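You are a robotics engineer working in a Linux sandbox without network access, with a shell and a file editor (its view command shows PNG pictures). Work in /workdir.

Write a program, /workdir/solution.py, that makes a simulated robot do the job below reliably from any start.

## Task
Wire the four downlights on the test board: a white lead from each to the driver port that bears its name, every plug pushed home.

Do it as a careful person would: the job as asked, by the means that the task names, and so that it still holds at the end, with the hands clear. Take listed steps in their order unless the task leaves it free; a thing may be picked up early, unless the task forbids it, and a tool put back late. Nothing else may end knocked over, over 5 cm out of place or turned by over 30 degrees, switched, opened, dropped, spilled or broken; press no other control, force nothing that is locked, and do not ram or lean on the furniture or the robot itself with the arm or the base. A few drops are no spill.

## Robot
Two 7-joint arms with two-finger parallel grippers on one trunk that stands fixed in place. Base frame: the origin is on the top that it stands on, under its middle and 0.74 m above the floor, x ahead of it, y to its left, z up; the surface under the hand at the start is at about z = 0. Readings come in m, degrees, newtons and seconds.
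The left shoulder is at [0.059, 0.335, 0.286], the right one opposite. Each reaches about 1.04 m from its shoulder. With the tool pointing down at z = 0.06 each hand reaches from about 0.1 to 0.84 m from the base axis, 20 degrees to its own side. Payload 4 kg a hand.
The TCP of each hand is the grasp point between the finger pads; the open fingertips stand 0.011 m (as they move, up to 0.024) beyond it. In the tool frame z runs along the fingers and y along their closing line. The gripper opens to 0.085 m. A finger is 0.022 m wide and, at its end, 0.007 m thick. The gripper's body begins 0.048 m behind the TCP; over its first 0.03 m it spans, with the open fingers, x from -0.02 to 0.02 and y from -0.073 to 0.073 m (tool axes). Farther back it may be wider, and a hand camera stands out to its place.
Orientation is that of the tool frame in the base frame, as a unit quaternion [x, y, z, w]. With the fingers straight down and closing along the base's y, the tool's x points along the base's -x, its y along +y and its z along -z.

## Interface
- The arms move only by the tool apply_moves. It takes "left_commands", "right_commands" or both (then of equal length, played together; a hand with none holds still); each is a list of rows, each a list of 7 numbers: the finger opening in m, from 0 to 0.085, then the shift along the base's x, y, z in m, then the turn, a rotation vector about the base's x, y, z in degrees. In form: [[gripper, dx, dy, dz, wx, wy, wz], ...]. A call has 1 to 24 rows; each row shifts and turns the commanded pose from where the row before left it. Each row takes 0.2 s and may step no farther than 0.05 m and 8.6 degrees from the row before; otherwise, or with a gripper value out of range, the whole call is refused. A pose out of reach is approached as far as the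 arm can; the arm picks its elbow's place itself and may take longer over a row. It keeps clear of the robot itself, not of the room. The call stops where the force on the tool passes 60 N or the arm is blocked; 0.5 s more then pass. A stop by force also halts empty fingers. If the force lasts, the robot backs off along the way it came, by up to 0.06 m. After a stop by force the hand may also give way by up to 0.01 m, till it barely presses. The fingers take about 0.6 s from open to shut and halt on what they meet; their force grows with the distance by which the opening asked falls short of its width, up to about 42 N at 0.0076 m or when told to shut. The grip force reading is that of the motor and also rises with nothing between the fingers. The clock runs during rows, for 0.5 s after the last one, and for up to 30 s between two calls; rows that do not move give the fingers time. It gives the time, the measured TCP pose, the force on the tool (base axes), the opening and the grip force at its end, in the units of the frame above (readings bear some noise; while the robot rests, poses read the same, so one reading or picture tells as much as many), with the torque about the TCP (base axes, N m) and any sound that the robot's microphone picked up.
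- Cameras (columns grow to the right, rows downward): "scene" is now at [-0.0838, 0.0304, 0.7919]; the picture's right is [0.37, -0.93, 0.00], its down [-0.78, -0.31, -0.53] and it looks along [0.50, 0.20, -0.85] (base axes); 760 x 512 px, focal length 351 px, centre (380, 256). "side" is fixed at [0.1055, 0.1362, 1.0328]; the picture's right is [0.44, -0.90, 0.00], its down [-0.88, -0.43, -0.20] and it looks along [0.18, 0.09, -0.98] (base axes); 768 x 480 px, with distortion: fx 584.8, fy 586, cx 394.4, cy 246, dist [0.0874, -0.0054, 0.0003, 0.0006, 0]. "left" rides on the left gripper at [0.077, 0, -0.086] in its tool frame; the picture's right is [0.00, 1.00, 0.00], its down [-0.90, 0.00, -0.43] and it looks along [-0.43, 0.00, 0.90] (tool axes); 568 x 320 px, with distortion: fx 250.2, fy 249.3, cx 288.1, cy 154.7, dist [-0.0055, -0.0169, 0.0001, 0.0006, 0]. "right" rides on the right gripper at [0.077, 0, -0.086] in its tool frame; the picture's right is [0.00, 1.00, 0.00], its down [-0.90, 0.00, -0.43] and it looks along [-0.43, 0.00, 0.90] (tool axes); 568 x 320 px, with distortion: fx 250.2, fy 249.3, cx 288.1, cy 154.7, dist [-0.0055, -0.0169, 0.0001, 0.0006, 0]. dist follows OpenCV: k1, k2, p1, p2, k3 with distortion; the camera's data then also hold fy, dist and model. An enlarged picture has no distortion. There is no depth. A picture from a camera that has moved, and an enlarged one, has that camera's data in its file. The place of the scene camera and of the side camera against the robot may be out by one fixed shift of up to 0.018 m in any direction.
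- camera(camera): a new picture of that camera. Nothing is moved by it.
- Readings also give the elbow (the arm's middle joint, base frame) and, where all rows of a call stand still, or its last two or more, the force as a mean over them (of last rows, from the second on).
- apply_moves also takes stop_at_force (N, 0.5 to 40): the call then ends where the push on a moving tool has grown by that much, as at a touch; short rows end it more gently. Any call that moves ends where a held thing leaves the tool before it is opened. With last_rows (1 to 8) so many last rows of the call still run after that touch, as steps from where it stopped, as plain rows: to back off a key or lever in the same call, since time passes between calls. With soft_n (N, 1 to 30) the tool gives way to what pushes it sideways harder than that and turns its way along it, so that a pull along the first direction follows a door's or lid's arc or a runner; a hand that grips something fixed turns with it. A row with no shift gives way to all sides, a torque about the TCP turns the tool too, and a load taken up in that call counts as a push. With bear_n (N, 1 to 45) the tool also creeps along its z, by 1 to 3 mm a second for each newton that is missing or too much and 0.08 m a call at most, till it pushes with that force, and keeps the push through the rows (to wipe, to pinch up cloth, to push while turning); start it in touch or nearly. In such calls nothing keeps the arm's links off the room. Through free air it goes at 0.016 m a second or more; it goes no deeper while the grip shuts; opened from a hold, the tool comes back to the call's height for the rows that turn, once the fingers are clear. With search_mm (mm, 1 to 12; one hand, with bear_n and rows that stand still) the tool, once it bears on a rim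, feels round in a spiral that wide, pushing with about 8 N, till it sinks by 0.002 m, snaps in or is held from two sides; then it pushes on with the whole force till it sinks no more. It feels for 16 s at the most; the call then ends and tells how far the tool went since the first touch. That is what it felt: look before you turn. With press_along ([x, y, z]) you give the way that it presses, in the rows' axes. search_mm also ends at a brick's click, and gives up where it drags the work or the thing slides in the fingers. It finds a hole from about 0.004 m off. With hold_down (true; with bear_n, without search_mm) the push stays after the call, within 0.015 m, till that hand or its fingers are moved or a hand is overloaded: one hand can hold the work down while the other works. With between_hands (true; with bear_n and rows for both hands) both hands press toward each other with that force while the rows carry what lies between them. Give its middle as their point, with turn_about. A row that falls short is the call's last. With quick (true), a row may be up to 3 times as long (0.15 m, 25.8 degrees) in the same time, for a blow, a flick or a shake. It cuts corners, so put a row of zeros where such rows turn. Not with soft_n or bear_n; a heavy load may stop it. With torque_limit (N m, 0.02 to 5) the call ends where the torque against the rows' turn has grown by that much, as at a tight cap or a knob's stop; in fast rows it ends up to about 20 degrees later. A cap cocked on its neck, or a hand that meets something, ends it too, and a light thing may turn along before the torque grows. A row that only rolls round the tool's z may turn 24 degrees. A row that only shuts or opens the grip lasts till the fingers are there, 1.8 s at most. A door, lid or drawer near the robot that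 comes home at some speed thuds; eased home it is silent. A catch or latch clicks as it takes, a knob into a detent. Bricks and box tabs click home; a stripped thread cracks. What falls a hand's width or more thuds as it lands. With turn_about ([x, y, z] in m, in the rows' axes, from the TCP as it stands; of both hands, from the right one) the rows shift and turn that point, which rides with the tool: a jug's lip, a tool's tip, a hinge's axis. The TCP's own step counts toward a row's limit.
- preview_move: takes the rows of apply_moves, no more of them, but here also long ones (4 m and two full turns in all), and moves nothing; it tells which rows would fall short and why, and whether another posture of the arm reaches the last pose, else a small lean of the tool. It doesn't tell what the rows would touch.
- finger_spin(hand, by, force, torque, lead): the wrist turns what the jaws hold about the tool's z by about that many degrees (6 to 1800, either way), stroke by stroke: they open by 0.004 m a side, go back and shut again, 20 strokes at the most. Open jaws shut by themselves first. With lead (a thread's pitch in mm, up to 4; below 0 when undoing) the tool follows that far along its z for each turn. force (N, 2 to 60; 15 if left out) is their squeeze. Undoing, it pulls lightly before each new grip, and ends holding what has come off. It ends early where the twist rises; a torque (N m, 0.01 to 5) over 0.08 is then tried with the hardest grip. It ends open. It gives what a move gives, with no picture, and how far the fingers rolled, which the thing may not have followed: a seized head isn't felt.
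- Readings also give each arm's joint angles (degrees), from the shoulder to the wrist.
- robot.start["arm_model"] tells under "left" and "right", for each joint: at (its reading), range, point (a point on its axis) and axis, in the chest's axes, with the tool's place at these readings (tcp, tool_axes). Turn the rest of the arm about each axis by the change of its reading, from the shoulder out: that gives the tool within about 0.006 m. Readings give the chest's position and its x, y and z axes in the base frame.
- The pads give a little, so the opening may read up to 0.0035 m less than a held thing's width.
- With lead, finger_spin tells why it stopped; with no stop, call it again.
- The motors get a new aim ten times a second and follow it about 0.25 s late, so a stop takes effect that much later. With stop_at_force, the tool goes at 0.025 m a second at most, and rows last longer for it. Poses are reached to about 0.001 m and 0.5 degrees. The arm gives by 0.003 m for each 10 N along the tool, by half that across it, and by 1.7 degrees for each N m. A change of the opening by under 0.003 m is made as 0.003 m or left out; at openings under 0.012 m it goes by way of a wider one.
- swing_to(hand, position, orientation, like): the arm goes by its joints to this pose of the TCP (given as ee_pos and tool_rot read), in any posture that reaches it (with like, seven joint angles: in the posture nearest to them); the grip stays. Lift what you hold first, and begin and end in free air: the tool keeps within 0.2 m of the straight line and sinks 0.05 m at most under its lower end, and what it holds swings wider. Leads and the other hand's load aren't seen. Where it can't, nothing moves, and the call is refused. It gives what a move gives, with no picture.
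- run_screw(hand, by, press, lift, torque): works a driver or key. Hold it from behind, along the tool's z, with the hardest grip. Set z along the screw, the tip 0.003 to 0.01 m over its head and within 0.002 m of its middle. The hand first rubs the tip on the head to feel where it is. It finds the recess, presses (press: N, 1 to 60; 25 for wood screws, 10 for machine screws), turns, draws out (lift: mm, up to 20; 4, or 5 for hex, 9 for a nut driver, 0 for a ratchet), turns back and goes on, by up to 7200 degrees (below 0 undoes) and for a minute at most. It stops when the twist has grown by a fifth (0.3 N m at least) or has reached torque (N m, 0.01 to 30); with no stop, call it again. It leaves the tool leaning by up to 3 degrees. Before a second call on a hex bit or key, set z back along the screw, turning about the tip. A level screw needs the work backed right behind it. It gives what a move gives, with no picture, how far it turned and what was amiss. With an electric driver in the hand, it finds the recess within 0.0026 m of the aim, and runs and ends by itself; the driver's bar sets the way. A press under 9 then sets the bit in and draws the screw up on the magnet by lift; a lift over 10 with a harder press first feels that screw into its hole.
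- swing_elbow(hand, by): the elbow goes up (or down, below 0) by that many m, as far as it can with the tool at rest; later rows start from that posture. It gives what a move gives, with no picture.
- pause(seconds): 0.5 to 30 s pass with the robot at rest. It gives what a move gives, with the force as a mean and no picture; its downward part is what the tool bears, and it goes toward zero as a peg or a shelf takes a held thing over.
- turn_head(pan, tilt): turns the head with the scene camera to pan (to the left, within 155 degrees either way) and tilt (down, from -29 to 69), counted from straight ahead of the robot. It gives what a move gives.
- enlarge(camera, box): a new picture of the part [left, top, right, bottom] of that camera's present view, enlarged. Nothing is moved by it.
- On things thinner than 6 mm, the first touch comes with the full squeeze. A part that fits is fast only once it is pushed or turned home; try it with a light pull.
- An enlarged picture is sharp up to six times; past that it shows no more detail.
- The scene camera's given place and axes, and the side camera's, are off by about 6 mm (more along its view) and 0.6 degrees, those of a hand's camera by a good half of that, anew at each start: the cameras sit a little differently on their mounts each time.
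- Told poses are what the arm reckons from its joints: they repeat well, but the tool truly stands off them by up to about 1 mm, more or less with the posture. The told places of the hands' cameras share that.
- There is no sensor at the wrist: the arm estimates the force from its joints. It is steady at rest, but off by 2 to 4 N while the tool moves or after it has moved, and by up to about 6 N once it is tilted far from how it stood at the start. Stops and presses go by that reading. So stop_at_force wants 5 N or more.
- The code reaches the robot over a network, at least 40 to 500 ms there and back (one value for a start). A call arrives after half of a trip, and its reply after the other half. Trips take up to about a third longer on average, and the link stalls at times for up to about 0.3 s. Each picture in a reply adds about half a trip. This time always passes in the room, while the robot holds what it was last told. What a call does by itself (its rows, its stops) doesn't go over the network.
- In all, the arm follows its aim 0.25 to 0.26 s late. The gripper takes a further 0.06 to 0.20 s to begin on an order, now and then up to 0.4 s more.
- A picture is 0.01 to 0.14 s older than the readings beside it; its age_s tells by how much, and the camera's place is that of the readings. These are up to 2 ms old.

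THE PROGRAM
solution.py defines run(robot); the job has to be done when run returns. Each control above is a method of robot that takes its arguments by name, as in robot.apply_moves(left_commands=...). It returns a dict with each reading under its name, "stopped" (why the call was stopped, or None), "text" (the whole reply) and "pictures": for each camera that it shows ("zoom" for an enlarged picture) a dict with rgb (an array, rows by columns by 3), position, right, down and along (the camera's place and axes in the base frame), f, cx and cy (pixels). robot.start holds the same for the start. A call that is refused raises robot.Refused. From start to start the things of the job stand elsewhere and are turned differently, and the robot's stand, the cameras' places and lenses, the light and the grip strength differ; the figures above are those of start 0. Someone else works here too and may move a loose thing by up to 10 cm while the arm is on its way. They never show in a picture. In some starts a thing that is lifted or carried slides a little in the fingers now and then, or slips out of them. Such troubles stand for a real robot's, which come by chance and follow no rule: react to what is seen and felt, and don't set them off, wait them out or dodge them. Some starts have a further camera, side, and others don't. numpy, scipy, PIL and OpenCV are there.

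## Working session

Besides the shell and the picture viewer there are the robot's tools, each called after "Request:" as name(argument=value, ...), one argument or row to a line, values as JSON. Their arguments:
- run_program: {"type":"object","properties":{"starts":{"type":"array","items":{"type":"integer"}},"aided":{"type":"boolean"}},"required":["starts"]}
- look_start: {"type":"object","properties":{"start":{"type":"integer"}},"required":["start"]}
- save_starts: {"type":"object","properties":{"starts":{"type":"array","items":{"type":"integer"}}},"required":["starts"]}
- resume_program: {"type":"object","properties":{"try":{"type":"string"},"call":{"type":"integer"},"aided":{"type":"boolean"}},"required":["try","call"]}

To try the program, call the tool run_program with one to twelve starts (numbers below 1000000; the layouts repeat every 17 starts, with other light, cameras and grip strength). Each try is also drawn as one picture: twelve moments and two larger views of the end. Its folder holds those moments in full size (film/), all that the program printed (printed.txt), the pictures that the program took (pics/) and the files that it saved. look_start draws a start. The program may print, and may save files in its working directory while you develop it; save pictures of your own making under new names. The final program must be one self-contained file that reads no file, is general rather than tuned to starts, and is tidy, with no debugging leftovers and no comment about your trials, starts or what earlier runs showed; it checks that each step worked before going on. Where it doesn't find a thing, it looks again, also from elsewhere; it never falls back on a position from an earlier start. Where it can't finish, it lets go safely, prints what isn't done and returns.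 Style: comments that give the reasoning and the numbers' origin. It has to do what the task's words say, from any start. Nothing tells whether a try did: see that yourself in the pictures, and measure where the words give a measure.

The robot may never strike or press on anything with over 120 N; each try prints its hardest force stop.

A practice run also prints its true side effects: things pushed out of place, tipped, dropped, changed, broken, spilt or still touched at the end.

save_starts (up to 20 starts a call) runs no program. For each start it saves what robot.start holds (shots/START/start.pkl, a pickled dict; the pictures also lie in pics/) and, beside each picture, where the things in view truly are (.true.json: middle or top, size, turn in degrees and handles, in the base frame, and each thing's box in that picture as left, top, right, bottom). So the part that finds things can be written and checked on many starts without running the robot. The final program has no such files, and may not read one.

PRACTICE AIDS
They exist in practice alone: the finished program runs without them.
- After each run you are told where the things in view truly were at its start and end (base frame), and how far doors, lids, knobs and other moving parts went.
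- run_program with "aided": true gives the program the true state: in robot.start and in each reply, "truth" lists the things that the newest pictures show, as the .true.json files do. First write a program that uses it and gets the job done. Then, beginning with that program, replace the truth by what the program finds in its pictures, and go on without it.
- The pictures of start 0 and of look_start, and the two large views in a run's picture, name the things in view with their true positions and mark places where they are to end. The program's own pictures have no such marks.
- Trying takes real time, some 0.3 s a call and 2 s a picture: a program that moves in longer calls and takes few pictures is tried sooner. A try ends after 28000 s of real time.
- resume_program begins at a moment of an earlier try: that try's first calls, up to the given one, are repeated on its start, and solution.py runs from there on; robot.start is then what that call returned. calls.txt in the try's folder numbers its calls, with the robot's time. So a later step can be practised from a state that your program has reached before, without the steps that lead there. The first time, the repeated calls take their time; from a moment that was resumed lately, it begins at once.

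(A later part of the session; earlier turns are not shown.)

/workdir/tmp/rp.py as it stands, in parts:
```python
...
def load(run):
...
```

Request:
run_program(
  starts=[97,98,99,100,101,102,103,104,105,106,107,108],
)

```text
start 97: the program ran to its end; ended at 1054 s after 564 calls; force stops 0; side effects: none; picture: runs/044_start97/film.png
truly, at the start (base frame, m): light lead middle [0.408, 0.406, 0.003]; lead plug middle [0.416, 0.15, 0.007], turned 43.0 degrees; lead plug middle [0.399, 0.662, 0.007], turned 78.0 degrees; light lead middle [0.345, 0.171, 0.003]; lead plug middle [0.319, -0.084, 0.007], turned 45.0 degrees; lead plug middle [0.374, 0.425, 0.007], turned 107.0 degrees; light lead middle [0.307, 0.404, 0.013]; lead plug middle [0.227, 0.173, 0.051], turned -126.0 degrees; lead plug middle [0.314, 0.655, 0.007], turned -34.0 degrees; light lead middle [0.324, 0.211, 0.003]; lead plug middle [0.373, -0.038, 0.007], turned 128.0 degrees; lead plug middle [0.293, 0.464, 0.007], turned 102.0 degrees
truly, at the end (base frame, m): light lead middle [0.212, 0.147, 0.112]; lead plug middle [0.23, -0.03, 0.055], turned 180.0 degrees; lead plug middle [0.214, 0.283, 0.059], turned -1.0 degrees; light lead middle [0.259, 0.29, 0.051]; lead plug middle [0.213, 0.191, 0.059], turned 179.0 degrees; lead plug middle [0.23, 0.43, 0.055], turned 0.0 degrees; light lead middle [0.217, 0.409, 0.105]; lead plug middle [0.214, 0.237, 0.059], turned 179.0 degrees; lead plug middle [0.231, 0.55, 0.055], turned 1.0 degrees; light lead middle [0.151, 0.189, 0.133]; lead plug middle [0.23, 0.09, 0.055], turned 179.0 degrees; lead plug middle [0.213, 0.329, 0.059], turned -1.0 degrees; drain trap middle [0.305, -0.405, 0.029], turned 0.0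 degrees
All four lights are wired.

start 98: the program ran to its end; ended at 910 s after 487 calls; force stops 0; side effects: none; picture: runs/044_start98/film.png
truly, at the start (base frame, m): light lead middle [0.418, 0.392, 0.003]; lead plug middle [0.424, 0.136, 0.007], turned 43.0 degrees; lead plug middle [0.411, 0.648, 0.007], turned 78.0 degrees; light lead middle [0.395, 0.168, 0.003]; lead plug middle [0.411, -0.087, 0.007], turned 25.0 degrees; lead plug middle [0.378, 0.423, 0.007], turned 153.0 degrees; light lead middle [0.338, 0.277, 0.004]; lead plug middle [0.333, 0.022, 0.007], turned 87.0 degrees; lead plug middle [0.334, 0.532, 0.007], turned 113.0 degrees; light lead middle [0.328, 0.213, 0.003]; lead plug middle [0.348, -0.041, 0.007], turned 115.0 degrees; lead plug middle [0.314, 0.467, 0.007], turned 119.0 degrees
truly, at the end (base frame, m): light lead middle [0.174, 0.413, 0.138]; lead plug middle [0.213, 0.237, 0.059], turned 179.0 degrees; lead plug middle [0.231, 0.55, 0.055], turned 1.0 degrees; light lead middle [0.154, 0.132, 0.104]; lead plug middle [0.23, -0.03, 0.055], turned 179.0 degrees; lead plug middle [0.213, 0.283, 0.059], turned 1.0 degrees; light lead middle [0.244, 0.283, 0.065]; lead plug middle [0.213, 0.191, 0.059], turned 178.0 degrees; lead plug middle [0.23, 0.43, 0.055], turned 1.0 degrees; light lead middle [0.253, 0.207, 0.047]; lead plug middle [0.23, 0.09, 0.055], turned -178.0 degrees; lead plug middle [0.213, 0.328, 0.059], turned 1.0 degrees; drain trap middle [0.305, -0.405, 0.029], turned 0.0 degrees
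All four lights are wired.

start 99: the program ran to its end; ended at 975 s after 532 calls; force stops 0; side effects: none; picture: runs/044_start99/film.png
truly, at the start (base frame, m): light lead middle [0.431, 0.336, 0.003]; lead plug middle [0.43, 0.08, 0.007], turned 41.0 degrees; lead plug middle [0.432, 0.592, 0.007], turned 76.0 degrees; light lead middle [0.359, 0.154, 0.003]; lead plug middle [0.321, -0.099, 0.007], turned 23.0 degrees; lead plug middle [0.401, 0.405, 0.007], turned -98.0 degrees; light lead middle [0.295, 0.372, 0.007]; lead plug middle [0.359, 0.129, 0.007], turned 103.0 degrees; lead plug middle [0.286, 0.622, 0.007], turned -41.0 degrees; light lead middle [0.317, 0.332, 0.003]; lead plug middle [0.306, 0.082, 0.007], turned 174.0 degrees; lead plug middle [0.324, 0.579, 0.007], turned 57.0 degrees
truly, at the end (base frame, m): light lead middle [0.239, 0.38, 0.073]; lead plug middle [0.214, 0.237, 0.059], turned 179.0 degrees; lead plug middle [0.23, 0.55, 0.055], turned 0.0 degrees; light lead middle [0.26, 0.14, 0.067]; lead plug middle [0.23, -0.03, 0.054], turned 178.0 degrees; lead plug middle [0.214, 0.283, 0.059], turned 0.0 degrees; light lead middle [0.146, 0.211, 0.104]; lead plug middle [0.23, 0.09, 0.055], turned 178.0 degrees; lead plug middle [0.213, 0.329, 0.059], turned 1.0 degrees; light lead middle [0.244, 0.269, 0.123]; lead plug middle [0.213, 0.191, 0.059], turned 179.0 degrees; lead plug middle [0.23, 0.43, 0.055], turned 1.0 degrees; drain trap middle [0.305, -0.405, 0.029], turned 0.0 degrees
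All four lights are wired.

start 100: the program ran to its end; ended at 863 s after 479 calls; force stops 0; side effects: none; picture: runs/044_start100/film.png
truly, at the start (base frame, m): light lead middle [0.305, 0.402, 0.003]; lead plug middle [0.321, 0.147, 0.007], turned 65.0 degrees; lead plug middle [0.289, 0.657, 0.007], turned 86.0 degrees; light lead middle [0.393, 0.131, 0.003]; lead plug middle [0.401, -0.124, 0.007], turned 23.0 degrees; lead plug middle [0.386, 0.387, 0.007], turned 151.0 degrees; light lead middle [0.351, 0.271, 0.003]; lead plug middle [0.352, 0.015, 0.007], turned 12.0 degrees; lead plug middle [0.349, 0.527, 0.007], turned 172.0 degrees; light lead middle [0.335, 0.197, 0.003]; lead plug middle [0.339, -0.059, 0.007], turned -46.0 degrees; lead plug middle [0.33, 0.453, 0.007], turned -170.0 degrees
truly, at the end (base frame, m): light lead middle [0.29, 0.335, 0.108]; lead plug middle [0.213, 0.191, 0.058], turned 180.0 degrees; lead plug middle [0.231, 0.43, 0.055], turned -1.0 degrees; light lead middle [0.218, 0.109, 0.079]; lead plug middle [0.231, -0.03, 0.054], turned 180.0 degrees; lead plug middle [0.213, 0.283, 0.058], turned -1.0 degrees; light lead middle [0.204, 0.378, 0.11]; lead plug middle [0.213, 0.237, 0.058], turned 179.0 degrees; lead plug middle [0.23, 0.55, 0.055], turned 0.0 degrees; light lead middle [0.21, 0.188, 0.115]; lead plug middle [0.23, 0.09, 0.055], turned 179.0 degrees; lead plug middle [0.213, 0.329, 0.058], turned 1.0 degrees; drain trap middle [0.305, -0.405, 0.029], turned 0.0 degrees
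All four lights are wired.

start 101: the program ran to its end; ended at 1117 s after 578 calls; force stops 0; side effects: none; picture: runs/044_start101/film.png
truly, at the start (base frame, m): light lead middle [0.414, 0.251, 0.003]; lead plug middle [0.413, -0.004, 0.007], turned 41.0 degrees; lead plug middle [0.414, 0.507, 0.007], turned 76.0 degrees; light lead middle [0.38, 0.227, 0.003]; lead plug middle [0.379, -0.028, 0.007], turned 21.0 degrees; lead plug middle [0.38, 0.483, 0.007], turned 150.0 degrees; light lead middle [0.354, 0.354, 0.003]; lead plug middle [0.355, 0.098, 0.007], turned 21.0 degrees; lead plug middle [0.354, 0.609, 0.007], turned 159.0 degrees; light lead middle [0.296, 0.337, 0.003]; lead plug middle [0.295, 0.081, 0.007], turned 61.0 degrees; lead plug middle [0.297, 0.593, 0.007], turned 135.0 degrees
truly, at the end (base frame, m): light lead middle [0.254, 0.161, 0.11]; lead plug middle [0.23, -0.029, 0.055], turned 177.0 degrees; lead plug middle [0.214, 0.283, 0.059], turned -1.0 degrees; light lead middle [0.188, 0.247, 0.129]; lead plug middle [0.23, 0.09, 0.055], turned 177.0 degrees; lead plug middle [0.213, 0.329, 0.058], turned -3.0 degrees; light lead middle [0.267, 0.38, 0.137]; lead plug middle [0.213, 0.237, 0.059], turned 180.0 degrees; lead plug middle [0.23, 0.55, 0.055], turned 0.0 degrees; light lead middle [0.283, 0.335, 0.136]; lead plug middle [0.213, 0.191, 0.059], turned 179.0 degrees; lead plug middle [0.23, 0.43, 0.055], turned -1.0 degrees; drain trap middle [0.305, -0.405, 0.029], turned 0.0 degrees
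Trying again: the fingers missed the cord.
All four lights are wired.

start 102: the program ran to its end; ended at 1343 s after 696 calls; force stops 0; side effects: none; picture: runs/044_start102/film.png
truly, at the start (base frame, m): light lead middle [0.401, 0.381, 0.003]; lead plug middle [0.439, 0.128, 0.007], turned 50.0 degrees; lead plug middle [0.362, 0.634, 0.007], turned 85.0 degrees; light lead middle [0.335, 0.174, 0.004]; lead plug middle [0.384, -0.076, 0.007], turned 23.0 degrees; lead plug middle [0.283, 0.424, 0.007], turned 103.0 degrees; light lead middle [0.296, 0.299, 0.004]; lead plug middle [0.285, 0.047, 0.007], turned 86.0 degrees; lead plug middle [0.334, 0.549, 0.007], turned 95.0 degrees; light lead middle [0.3, 0.292, 0.003]; lead plug middle [0.327, 0.044, 0.007], turned 73.0 degrees; lead plug middle [0.299, 0.545, 0.007], turned 110.0 degrees
truly, at the end (base frame, m): light lead middle [0.204, 0.146, 0.106]; lead plug middle [0.23, -0.03, 0.055], turned 179.0 degrees; lead plug middle [0.214, 0.283, 0.058], turned 0.0 degrees; light lead middle [0.212, 0.234, 0.079]; lead plug middle [0.23, 0.09, 0.054], turned 179.0 degrees; lead plug middle [0.213, 0.329, 0.058], turned -1.0 degrees; light lead middle [0.217, 0.367, 0.08]; lead plug middle [0.213, 0.237, 0.058], turned -180.0 degrees; lead plug middle [0.23, 0.55, 0.055], turned 4.0 degrees; light lead middle [0.216, 0.31, 0.06]; lead plug middle [0.213, 0.191, 0.058], turned -180.0 degrees; lead plug middle [0.23, 0.43, 0.054], turned 1.0 degrees; drain trap middle [0.305, -0.405, 0.029], turned 0.0 degrees
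Trying again: the plug slipped out of the fingers.
All four lights are wired.

start 103: the program ran to its end; ended at 1283 s after 690 calls; force stops 0; side effects: none; picture: runs/044_start103/film.png
truly, at the start (base frame, m): light lead middle [0.407, 0.373, 0.003]; lead plug middle [0.406, 0.135, 0.007], turned 131.0 degrees; lead plug middle [0.371, 0.617, 0.007], turned 149.0 degrees; light lead middle [0.392, 0.262, 0.003]; lead plug middle [0.379, 0.008, 0.007], turned 47.0 degrees; lead plug middle [0.403, 0.515, 0.007], turned 88.0 degrees; light lead middle [0.335, 0.308, 0.003]; lead plug middle [0.346, 0.052, 0.007], turned 23.0 degrees; lead plug middle [0.324, 0.563, 0.007], turned 161.0 degrees; light lead middle [0.302, 0.224, 0.003]; lead plug middle [0.292, -0.032, 0.007], turned 59.0 degrees; lead plug middle [0.312, 0.48, 0.007], turned 133.0 degrees
truly, at the end (base frame, m): light lead middle [0.255, 0.38, 0.057]; lead plug middle [0.213, 0.237, 0.058], turned -179.0 degrees; lead plug middle [0.23, 0.55, 0.055], turned 3.0 degrees; light lead middle [0.218, 0.144, 0.09]; lead plug middle [0.23, -0.03, 0.055], turned 179.0 degrees; lead plug middle [0.213, 0.283, 0.059], turned 1.0 degrees; light lead middle [0.206, 0.219, 0.073]; lead plug middle [0.23, 0.09, 0.055], turned 179.0 degrees; lead plug middle [0.213, 0.329, 0.059], turned 2.0 degrees; light lead middle [0.176, 0.305, 0.078]; lead plug middle [0.213, 0.191, 0.058], turned -179.0 degrees; lead plug middle [0.23, 0.43, 0.054], turned 92.0 degrees; drain trap middle [0.305, -0.405, 0.029], turned 0.0 degrees
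All four lights are wired.

start 104: the program ran to its end; ended at 1035 s after 496 calls; force stops 0; side effects: none; picture: runs/044_start104/film.png
truly, at the start (base frame, m): light lead middle [0.434, 0.26, 0.003]; lead plug middle [0.435, 0.004, 0.007], turned 41.0 degrees; lead plug middle [0.432, 0.515, 0.007], turned 77.0 degrees; light lead middle [0.317, 0.136, 0.003]; lead plug middle [0.317, -0.119, 0.007], turned 174.0 degrees; lead plug middle [0.311, 0.392, 0.008], turned 2.0 degrees; light lead middle [0.331, 0.325, 0.003]; lead plug middle [0.314, 0.069, 0.008], turned -5.0 degrees; lead plug middle [0.339, 0.58, 0.007], turned -173.0 degrees; light lead middle [0.299, 0.239, 0.003]; lead plug middle [0.295, -0.017, 0.007], turned -85.0 degrees; lead plug middle [0.304, 0.495, 0.007], turned -90.0 degrees
truly, at the end (base frame, m): light lead middle [0.223, 0.378, 0.089]; lead plug middle [0.213, 0.237, 0.058], turned 179.0 degrees; lead plug middle [0.231, 0.55, 0.055], turned 0.0 degrees; light lead middle [0.213, 0.15, 0.143]; lead plug middle [0.23, -0.03, 0.055], turned 178.0 degrees; lead plug middle [0.213, 0.283, 0.058], turned 1.0 degrees; light lead middle [0.196, 0.337, 0.084]; lead plug middle [0.213, 0.191, 0.059], turned 180.0 degrees; lead plug middle [0.23, 0.43, 0.054], turned 0.0 degrees; light lead middle [0.28, 0.218, 0.132]; lead plug middle [0.23, 0.09, 0.055], turned 180.0 degrees; lead plug middle [0.214, 0.329, 0.059], turned 1.0 degrees; drain trap middle [0.305, -0.405, 0.029], turned 0.0 degrees
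All four lights are wired.

start 105: the program ran to its end; ended at 1467 s after 727 calls; force stops 1, the hardest at 60 N; side effects: none; picture: runs/044_start105/film.png
truly, at the start (base frame, m): light lead middle [0.423, 0.413, 0.003]; lead plug middle [0.421, 0.157, 0.007], turned 41.0 degrees; lead plug middle [0.425, 0.668, 0.007], turned 76.0 degrees; light lead middle [0.346, 0.21, 0.003]; lead plug middle [0.322, -0.04, 0.007], turned 37.0 degrees; lead plug middle [0.393, 0.456, 0.007], turned -39.0 degrees; light lead middle [0.361, 0.319, 0.003]; lead plug middle [0.369, 0.064, 0.007], turned -174.0 degrees; lead plug middle [0.35, 0.574, 0.007], turned 137.0 degrees; light lead middle [0.299, 0.318, 0.003]; lead plug middle [0.3, 0.063, 0.007], turned 68.0 degrees; lead plug middle [0.299, 0.574, 0.007], turned 143.0 degrees
truly, at the end (base frame, m): light lead middle [0.276, 0.191, 0.101]; lead plug middle [0.23, 0.02, 0.054], turned -179.0 degrees; lead plug middle [0.214, 0.333, 0.059], turned 1.0 degrees; light lead middle [0.259, 0.251, 0.043]; lead plug middle [0.23, 0.14, 0.054], turned 179.0 degrees; lead plug middle [0.213, 0.378, 0.058], turned 1.0 degrees; light lead middle [0.244, 0.434, 0.052]; lead plug middle [0.214, 0.287, 0.059], turned 180.0 degrees; lead plug middle [0.23, 0.599, 0.055], turned 3.0 degrees; light lead middle [0.299, 0.377, 0.105]; lead plug middle [0.213, 0.242, 0.059], turned 179.0 degrees; lead plug middle [0.23, 0.48, 0.054], turned -2.0 degrees; drain trap middle [0.305, -0.355, 0.029], turned 0.0 degrees
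Trying again: the plug doesn't lie still.
Trying again: the plug is no longer where it was.
Trying again: the hand was stopped as it leant over.
All four lights are wired.

start 106: the program ran to its end; ended at 938 s after 548 calls; force stops 0; side effects: none; picture: runs/044_start106/film.png
truly, at the start (base frame, m): light lead middle [0.418, 0.263, 0.003]; lead plug middle [0.41, 0.008, 0.007], turned 87.0 degrees; lead plug middle [0.424, 0.519, 0.007], turned -59.0 degrees; light lead middle [0.401, 0.172, 0.003]; lead plug middle [0.42, -0.082, 0.007], turned -59.0 degrees; lead plug middle [0.368, 0.425, 0.007], turned 98.0 degrees; light lead middle [0.363, 0.257, 0.003]; lead plug middle [0.342, 0.002, 0.007], turned -54.0 degrees; lead plug middle [0.383, 0.511, 0.007], turned 153.0 degrees; light lead middle [0.306, 0.156, 0.003]; lead plug middle [0.293, -0.099, 0.007], turned 58.0 degrees; lead plug middle [0.319, 0.412, 0.007], turned 132.0 degrees
truly, at the end (base frame, m): light lead middle [0.22, 0.348, 0.077]; lead plug middle [0.213, 0.237, 0.058], turned -180.0 degrees; lead plug middle [0.23, 0.549, 0.054], turned 1.0 degrees; light lead middle [0.198, 0.151, 0.079]; lead plug middle [0.23, -0.03, 0.054], turned 178.0 degrees; lead plug middle [0.213, 0.283, 0.058], turned 0.0 degrees; light lead middle [0.222, 0.284, 0.072]; lead plug middle [0.213, 0.191, 0.058], turned -178.0 degrees; lead plug middle [0.23, 0.43, 0.054], turned 1.0 degrees; light lead middle [0.15, 0.197, 0.056]; lead plug middle [0.23, 0.09, 0.054], turned 179.0 degrees; lead plug middle [0.213, 0.329, 0.058], turned 0.0 degrees; drain trap middle [0.305, -0.405, 0.029], turned 0.0 degrees
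All four lights are wired.

start 107: the program ran to its end; ended at 966 s after 503 calls; force stops 0; side effects: none; picture: runs/044_start107/film.png
truly, at the start (base frame, m): light lead middle [0.417, 0.301, 0.003]; lead plug middle [0.409, 0.045, 0.007], turned 39.0 degrees; lead plug middle [0.425, 0.557, 0.007], turned 75.0 degrees; light lead middle [0.34, 0.166, 0.003]; lead plug middle [0.368, -0.087, 0.007], turned -47.0 degrees; lead plug middle [0.302, 0.419, 0.007], turned 113.0 degrees; light lead middle [0.362, 0.256, 0.003]; lead plug middle [0.346, 0.0, 0.007], turned 85.0 degrees; lead plug middle [0.364, 0.512, 0.007], turned -171.0 degrees; light lead middle [0.321, 0.347, 0.003]; lead plug middle [0.303, 0.091, 0.007], turned -81.0 degrees; lead plug middle [0.338, 0.602, 0.007], turned -102.0 degrees
truly, at the end (base frame, m): light lead middle [0.235, 0.38, 0.083]; lead plug middle [0.213, 0.237, 0.058], turned -180.0 degrees; lead plug middle [0.23, 0.55, 0.054], turned 2.0 degrees; light lead middle [0.165, 0.137, 0.131]; lead plug middle [0.23, -0.03, 0.054], turned 179.0 degrees; lead plug middle [0.213, 0.283, 0.058], turned 1.0 degrees; light lead middle [0.247, 0.215, 0.06]; lead plug middle [0.23, 0.09, 0.054], turned 179.0 degrees; lead plug middle [0.213, 0.329, 0.058], turned 1.0 degrees; light lead middle [0.235, 0.3, 0.076]; lead plug middle [0.213, 0.191, 0.058], turned 180.0 degrees; lead plug middle [0.23, 0.429, 0.055], turned 4.0 degrees; drain trap middle [0.305, -0.405, 0.029], turned 0.0 degrees
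All four lights are wired.

start 108: the program ran to its end; ended at 1155 s after 526 calls; force stops 0; side effects: none; picture: runs/044_start108/film.png
truly, at the start (base frame, m): light lead middle [0.411, 0.34, 0.003]; lead plug middle [0.423, 0.085, 0.007], turned 29.0 degrees; lead plug middle [0.399, 0.596, 0.007], turned 32.0 degrees; light lead middle [0.397, 0.155, 0.003]; lead plug middle [0.414, -0.1, 0.007], turned -16.0 degrees; lead plug middle [0.364, 0.408, 0.007], turned 105.0 degrees; light lead middle [0.372, 0.266, 0.003]; lead plug middle [0.352, 0.011, 0.007], turned -28.0 degrees; lead plug middle [0.39, 0.52, 0.007], turned -110.0 degrees; light lead middle [0.322, 0.232, 0.003]; lead plug middle [0.318, -0.024, 0.007], turned 60.0 degrees; lead plug middle [0.325, 0.487, 0.007], turned 135.0 degrees
truly, at the end (base frame, m): light lead middle [0.237, 0.381, 0.076]; lead plug middle [0.213, 0.237, 0.059], turned 180.0 degrees; lead plug middle [0.23, 0.55, 0.055], turned 1.0 degrees; light lead middle [0.241, 0.139, 0.137]; lead plug middle [0.23, -0.03, 0.054], turned 179.0 degrees; lead plug middle [0.213, 0.283, 0.059], turned 1.0 degrees; light lead middle [0.259, 0.283, 0.053]; lead plug middle [0.213, 0.191, 0.058], turned 179.0 degrees; lead plug middle [0.23, 0.43, 0.055], turned 2.0 degrees; light lead middle [0.274, 0.224, 0.134]; lead plug middle [0.23, 0.09, 0.055], turned 180.0 degrees; lead plug middle [0.214, 0.329, 0.059], turned 1.0 degrees; drain trap middle [0.305, -0.405, 0.029], turned 0.0 degrees
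Trying again: the fingers missed the cord.
All four lights are wired.
```

```bash
cd /workdir; cmp solution.py runs/044_start103/solution.py && cmp solution.py runs/042_start85/solution.py && echo "solution.py is the tested file"
python - <<'E'
import json,glob,numpy as np
from PIL import Image, ImageDraw
def last_views(run,socks):
    fs=sorted(glob.glob(f'runs/{run}/pics/*_zoom.json'),key=lambda f:int(f.split('/')[-1].split('_')[0]))
    out=[]
    for s in socks:
        for f in fs[::-1]:
            d=json.load(open(f)); im=Image.open(f[:-5]+'.png').convert('RGB'); w,h=im.size
            p=np.array(d['position'])
            r=np.array(d['along'])+np.array(d['right'])*(w/2-d['cx'])/d['f']+np.array(d['down'])*(h/2-d['cy'])/d['f']
            if np.linalg.norm((p+r*(0.055-p[2])/r[2])[:2]-s)<0.012:
                out.append(im.rotate(180).resize((426,240),Image.LANCZOS)); break
    return out
S=[(0.23,-0.03),(0.23,0.09),(0.23,0.43),(0.23,0.55),(0.213,0.283),(0.213,0.329),(0.213,0.191),(0.213,0.237)]
m=Image.new('RGB',(426*4,240*4))
for k,(run,dy) in enumerate((('044_start103',0),('044_start105',0.05))):
    for i,im in enumerate(last_views(run,[np.array(s)+[0,dy] for s in S])):
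        ImageDraw.Draw(im).text((3,3),f'{run} y={S[i][1]+dy:.3f}',fill=(255,255,0)); m.paste(im,(426*(i%4),240*(2*k+i//4)))
m.save('tmp/m.png')
E
grep -v "apply_moves$\|enlarge$\|swing_to$\|pause$" runs/044_start105/calls.txt | head; cat runs/04[24]_start*/printed.txt | sort | uniq -c; grep -l "Trying again" runs/04[24]_start*/printed.txt
```

```text
solution.py is the tested file
     24 All four lights are wired.
      2 Trying again: the fingers came down on something.
      3 Trying again: the fingers missed the cord.
      1 Trying again: the fingers shut to 0.0000, not to the plug's width.
      1 Trying again: the hand was stopped as it leant over.
      1 Trying again: the hand was stopped with the plug in it.
      2 Trying again: the plug doesn't lie still.
      1 Trying again: the plug is no longer where it was.
      2 Trying again: the plug slipped out of the fingers.
runs/042_start89/printed.txt
runs/042_start90/printed.txt
runs/042_start92/printed.txt
runs/042_start94/printed.txt
runs/044_start101/printed.txt
runs/044_start102/printed.txt
runs/044_start105/printed.txt
runs/044_start108/printed.txt
```

View /workdir/tmp/m.png

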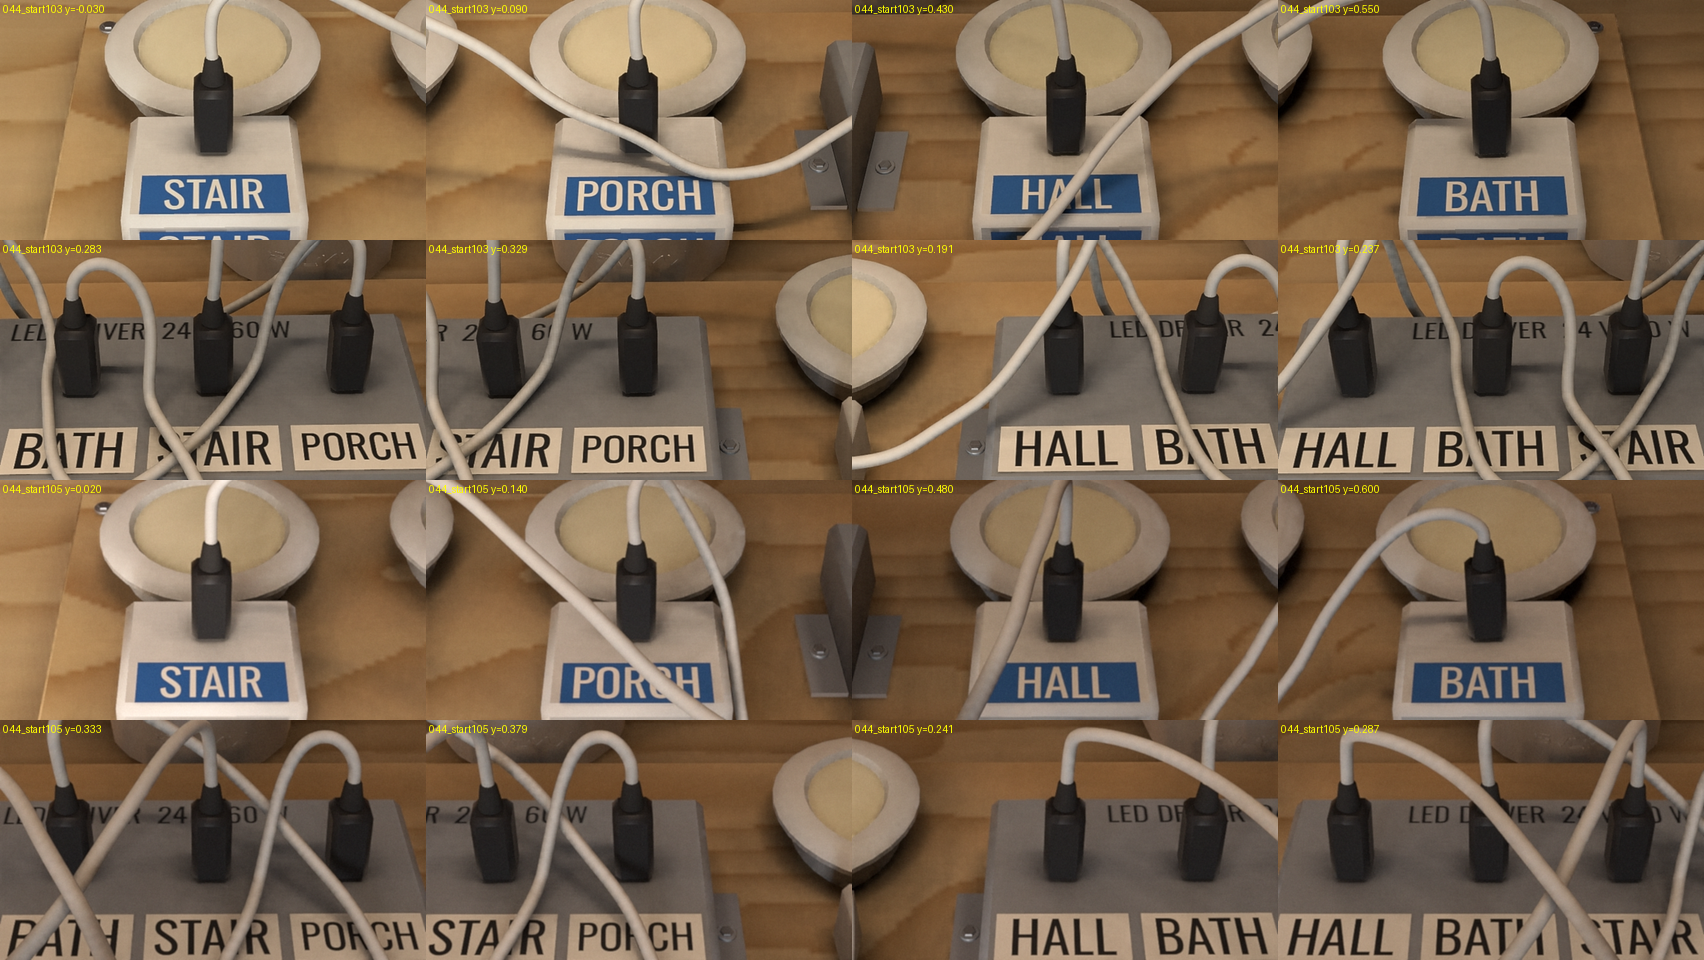

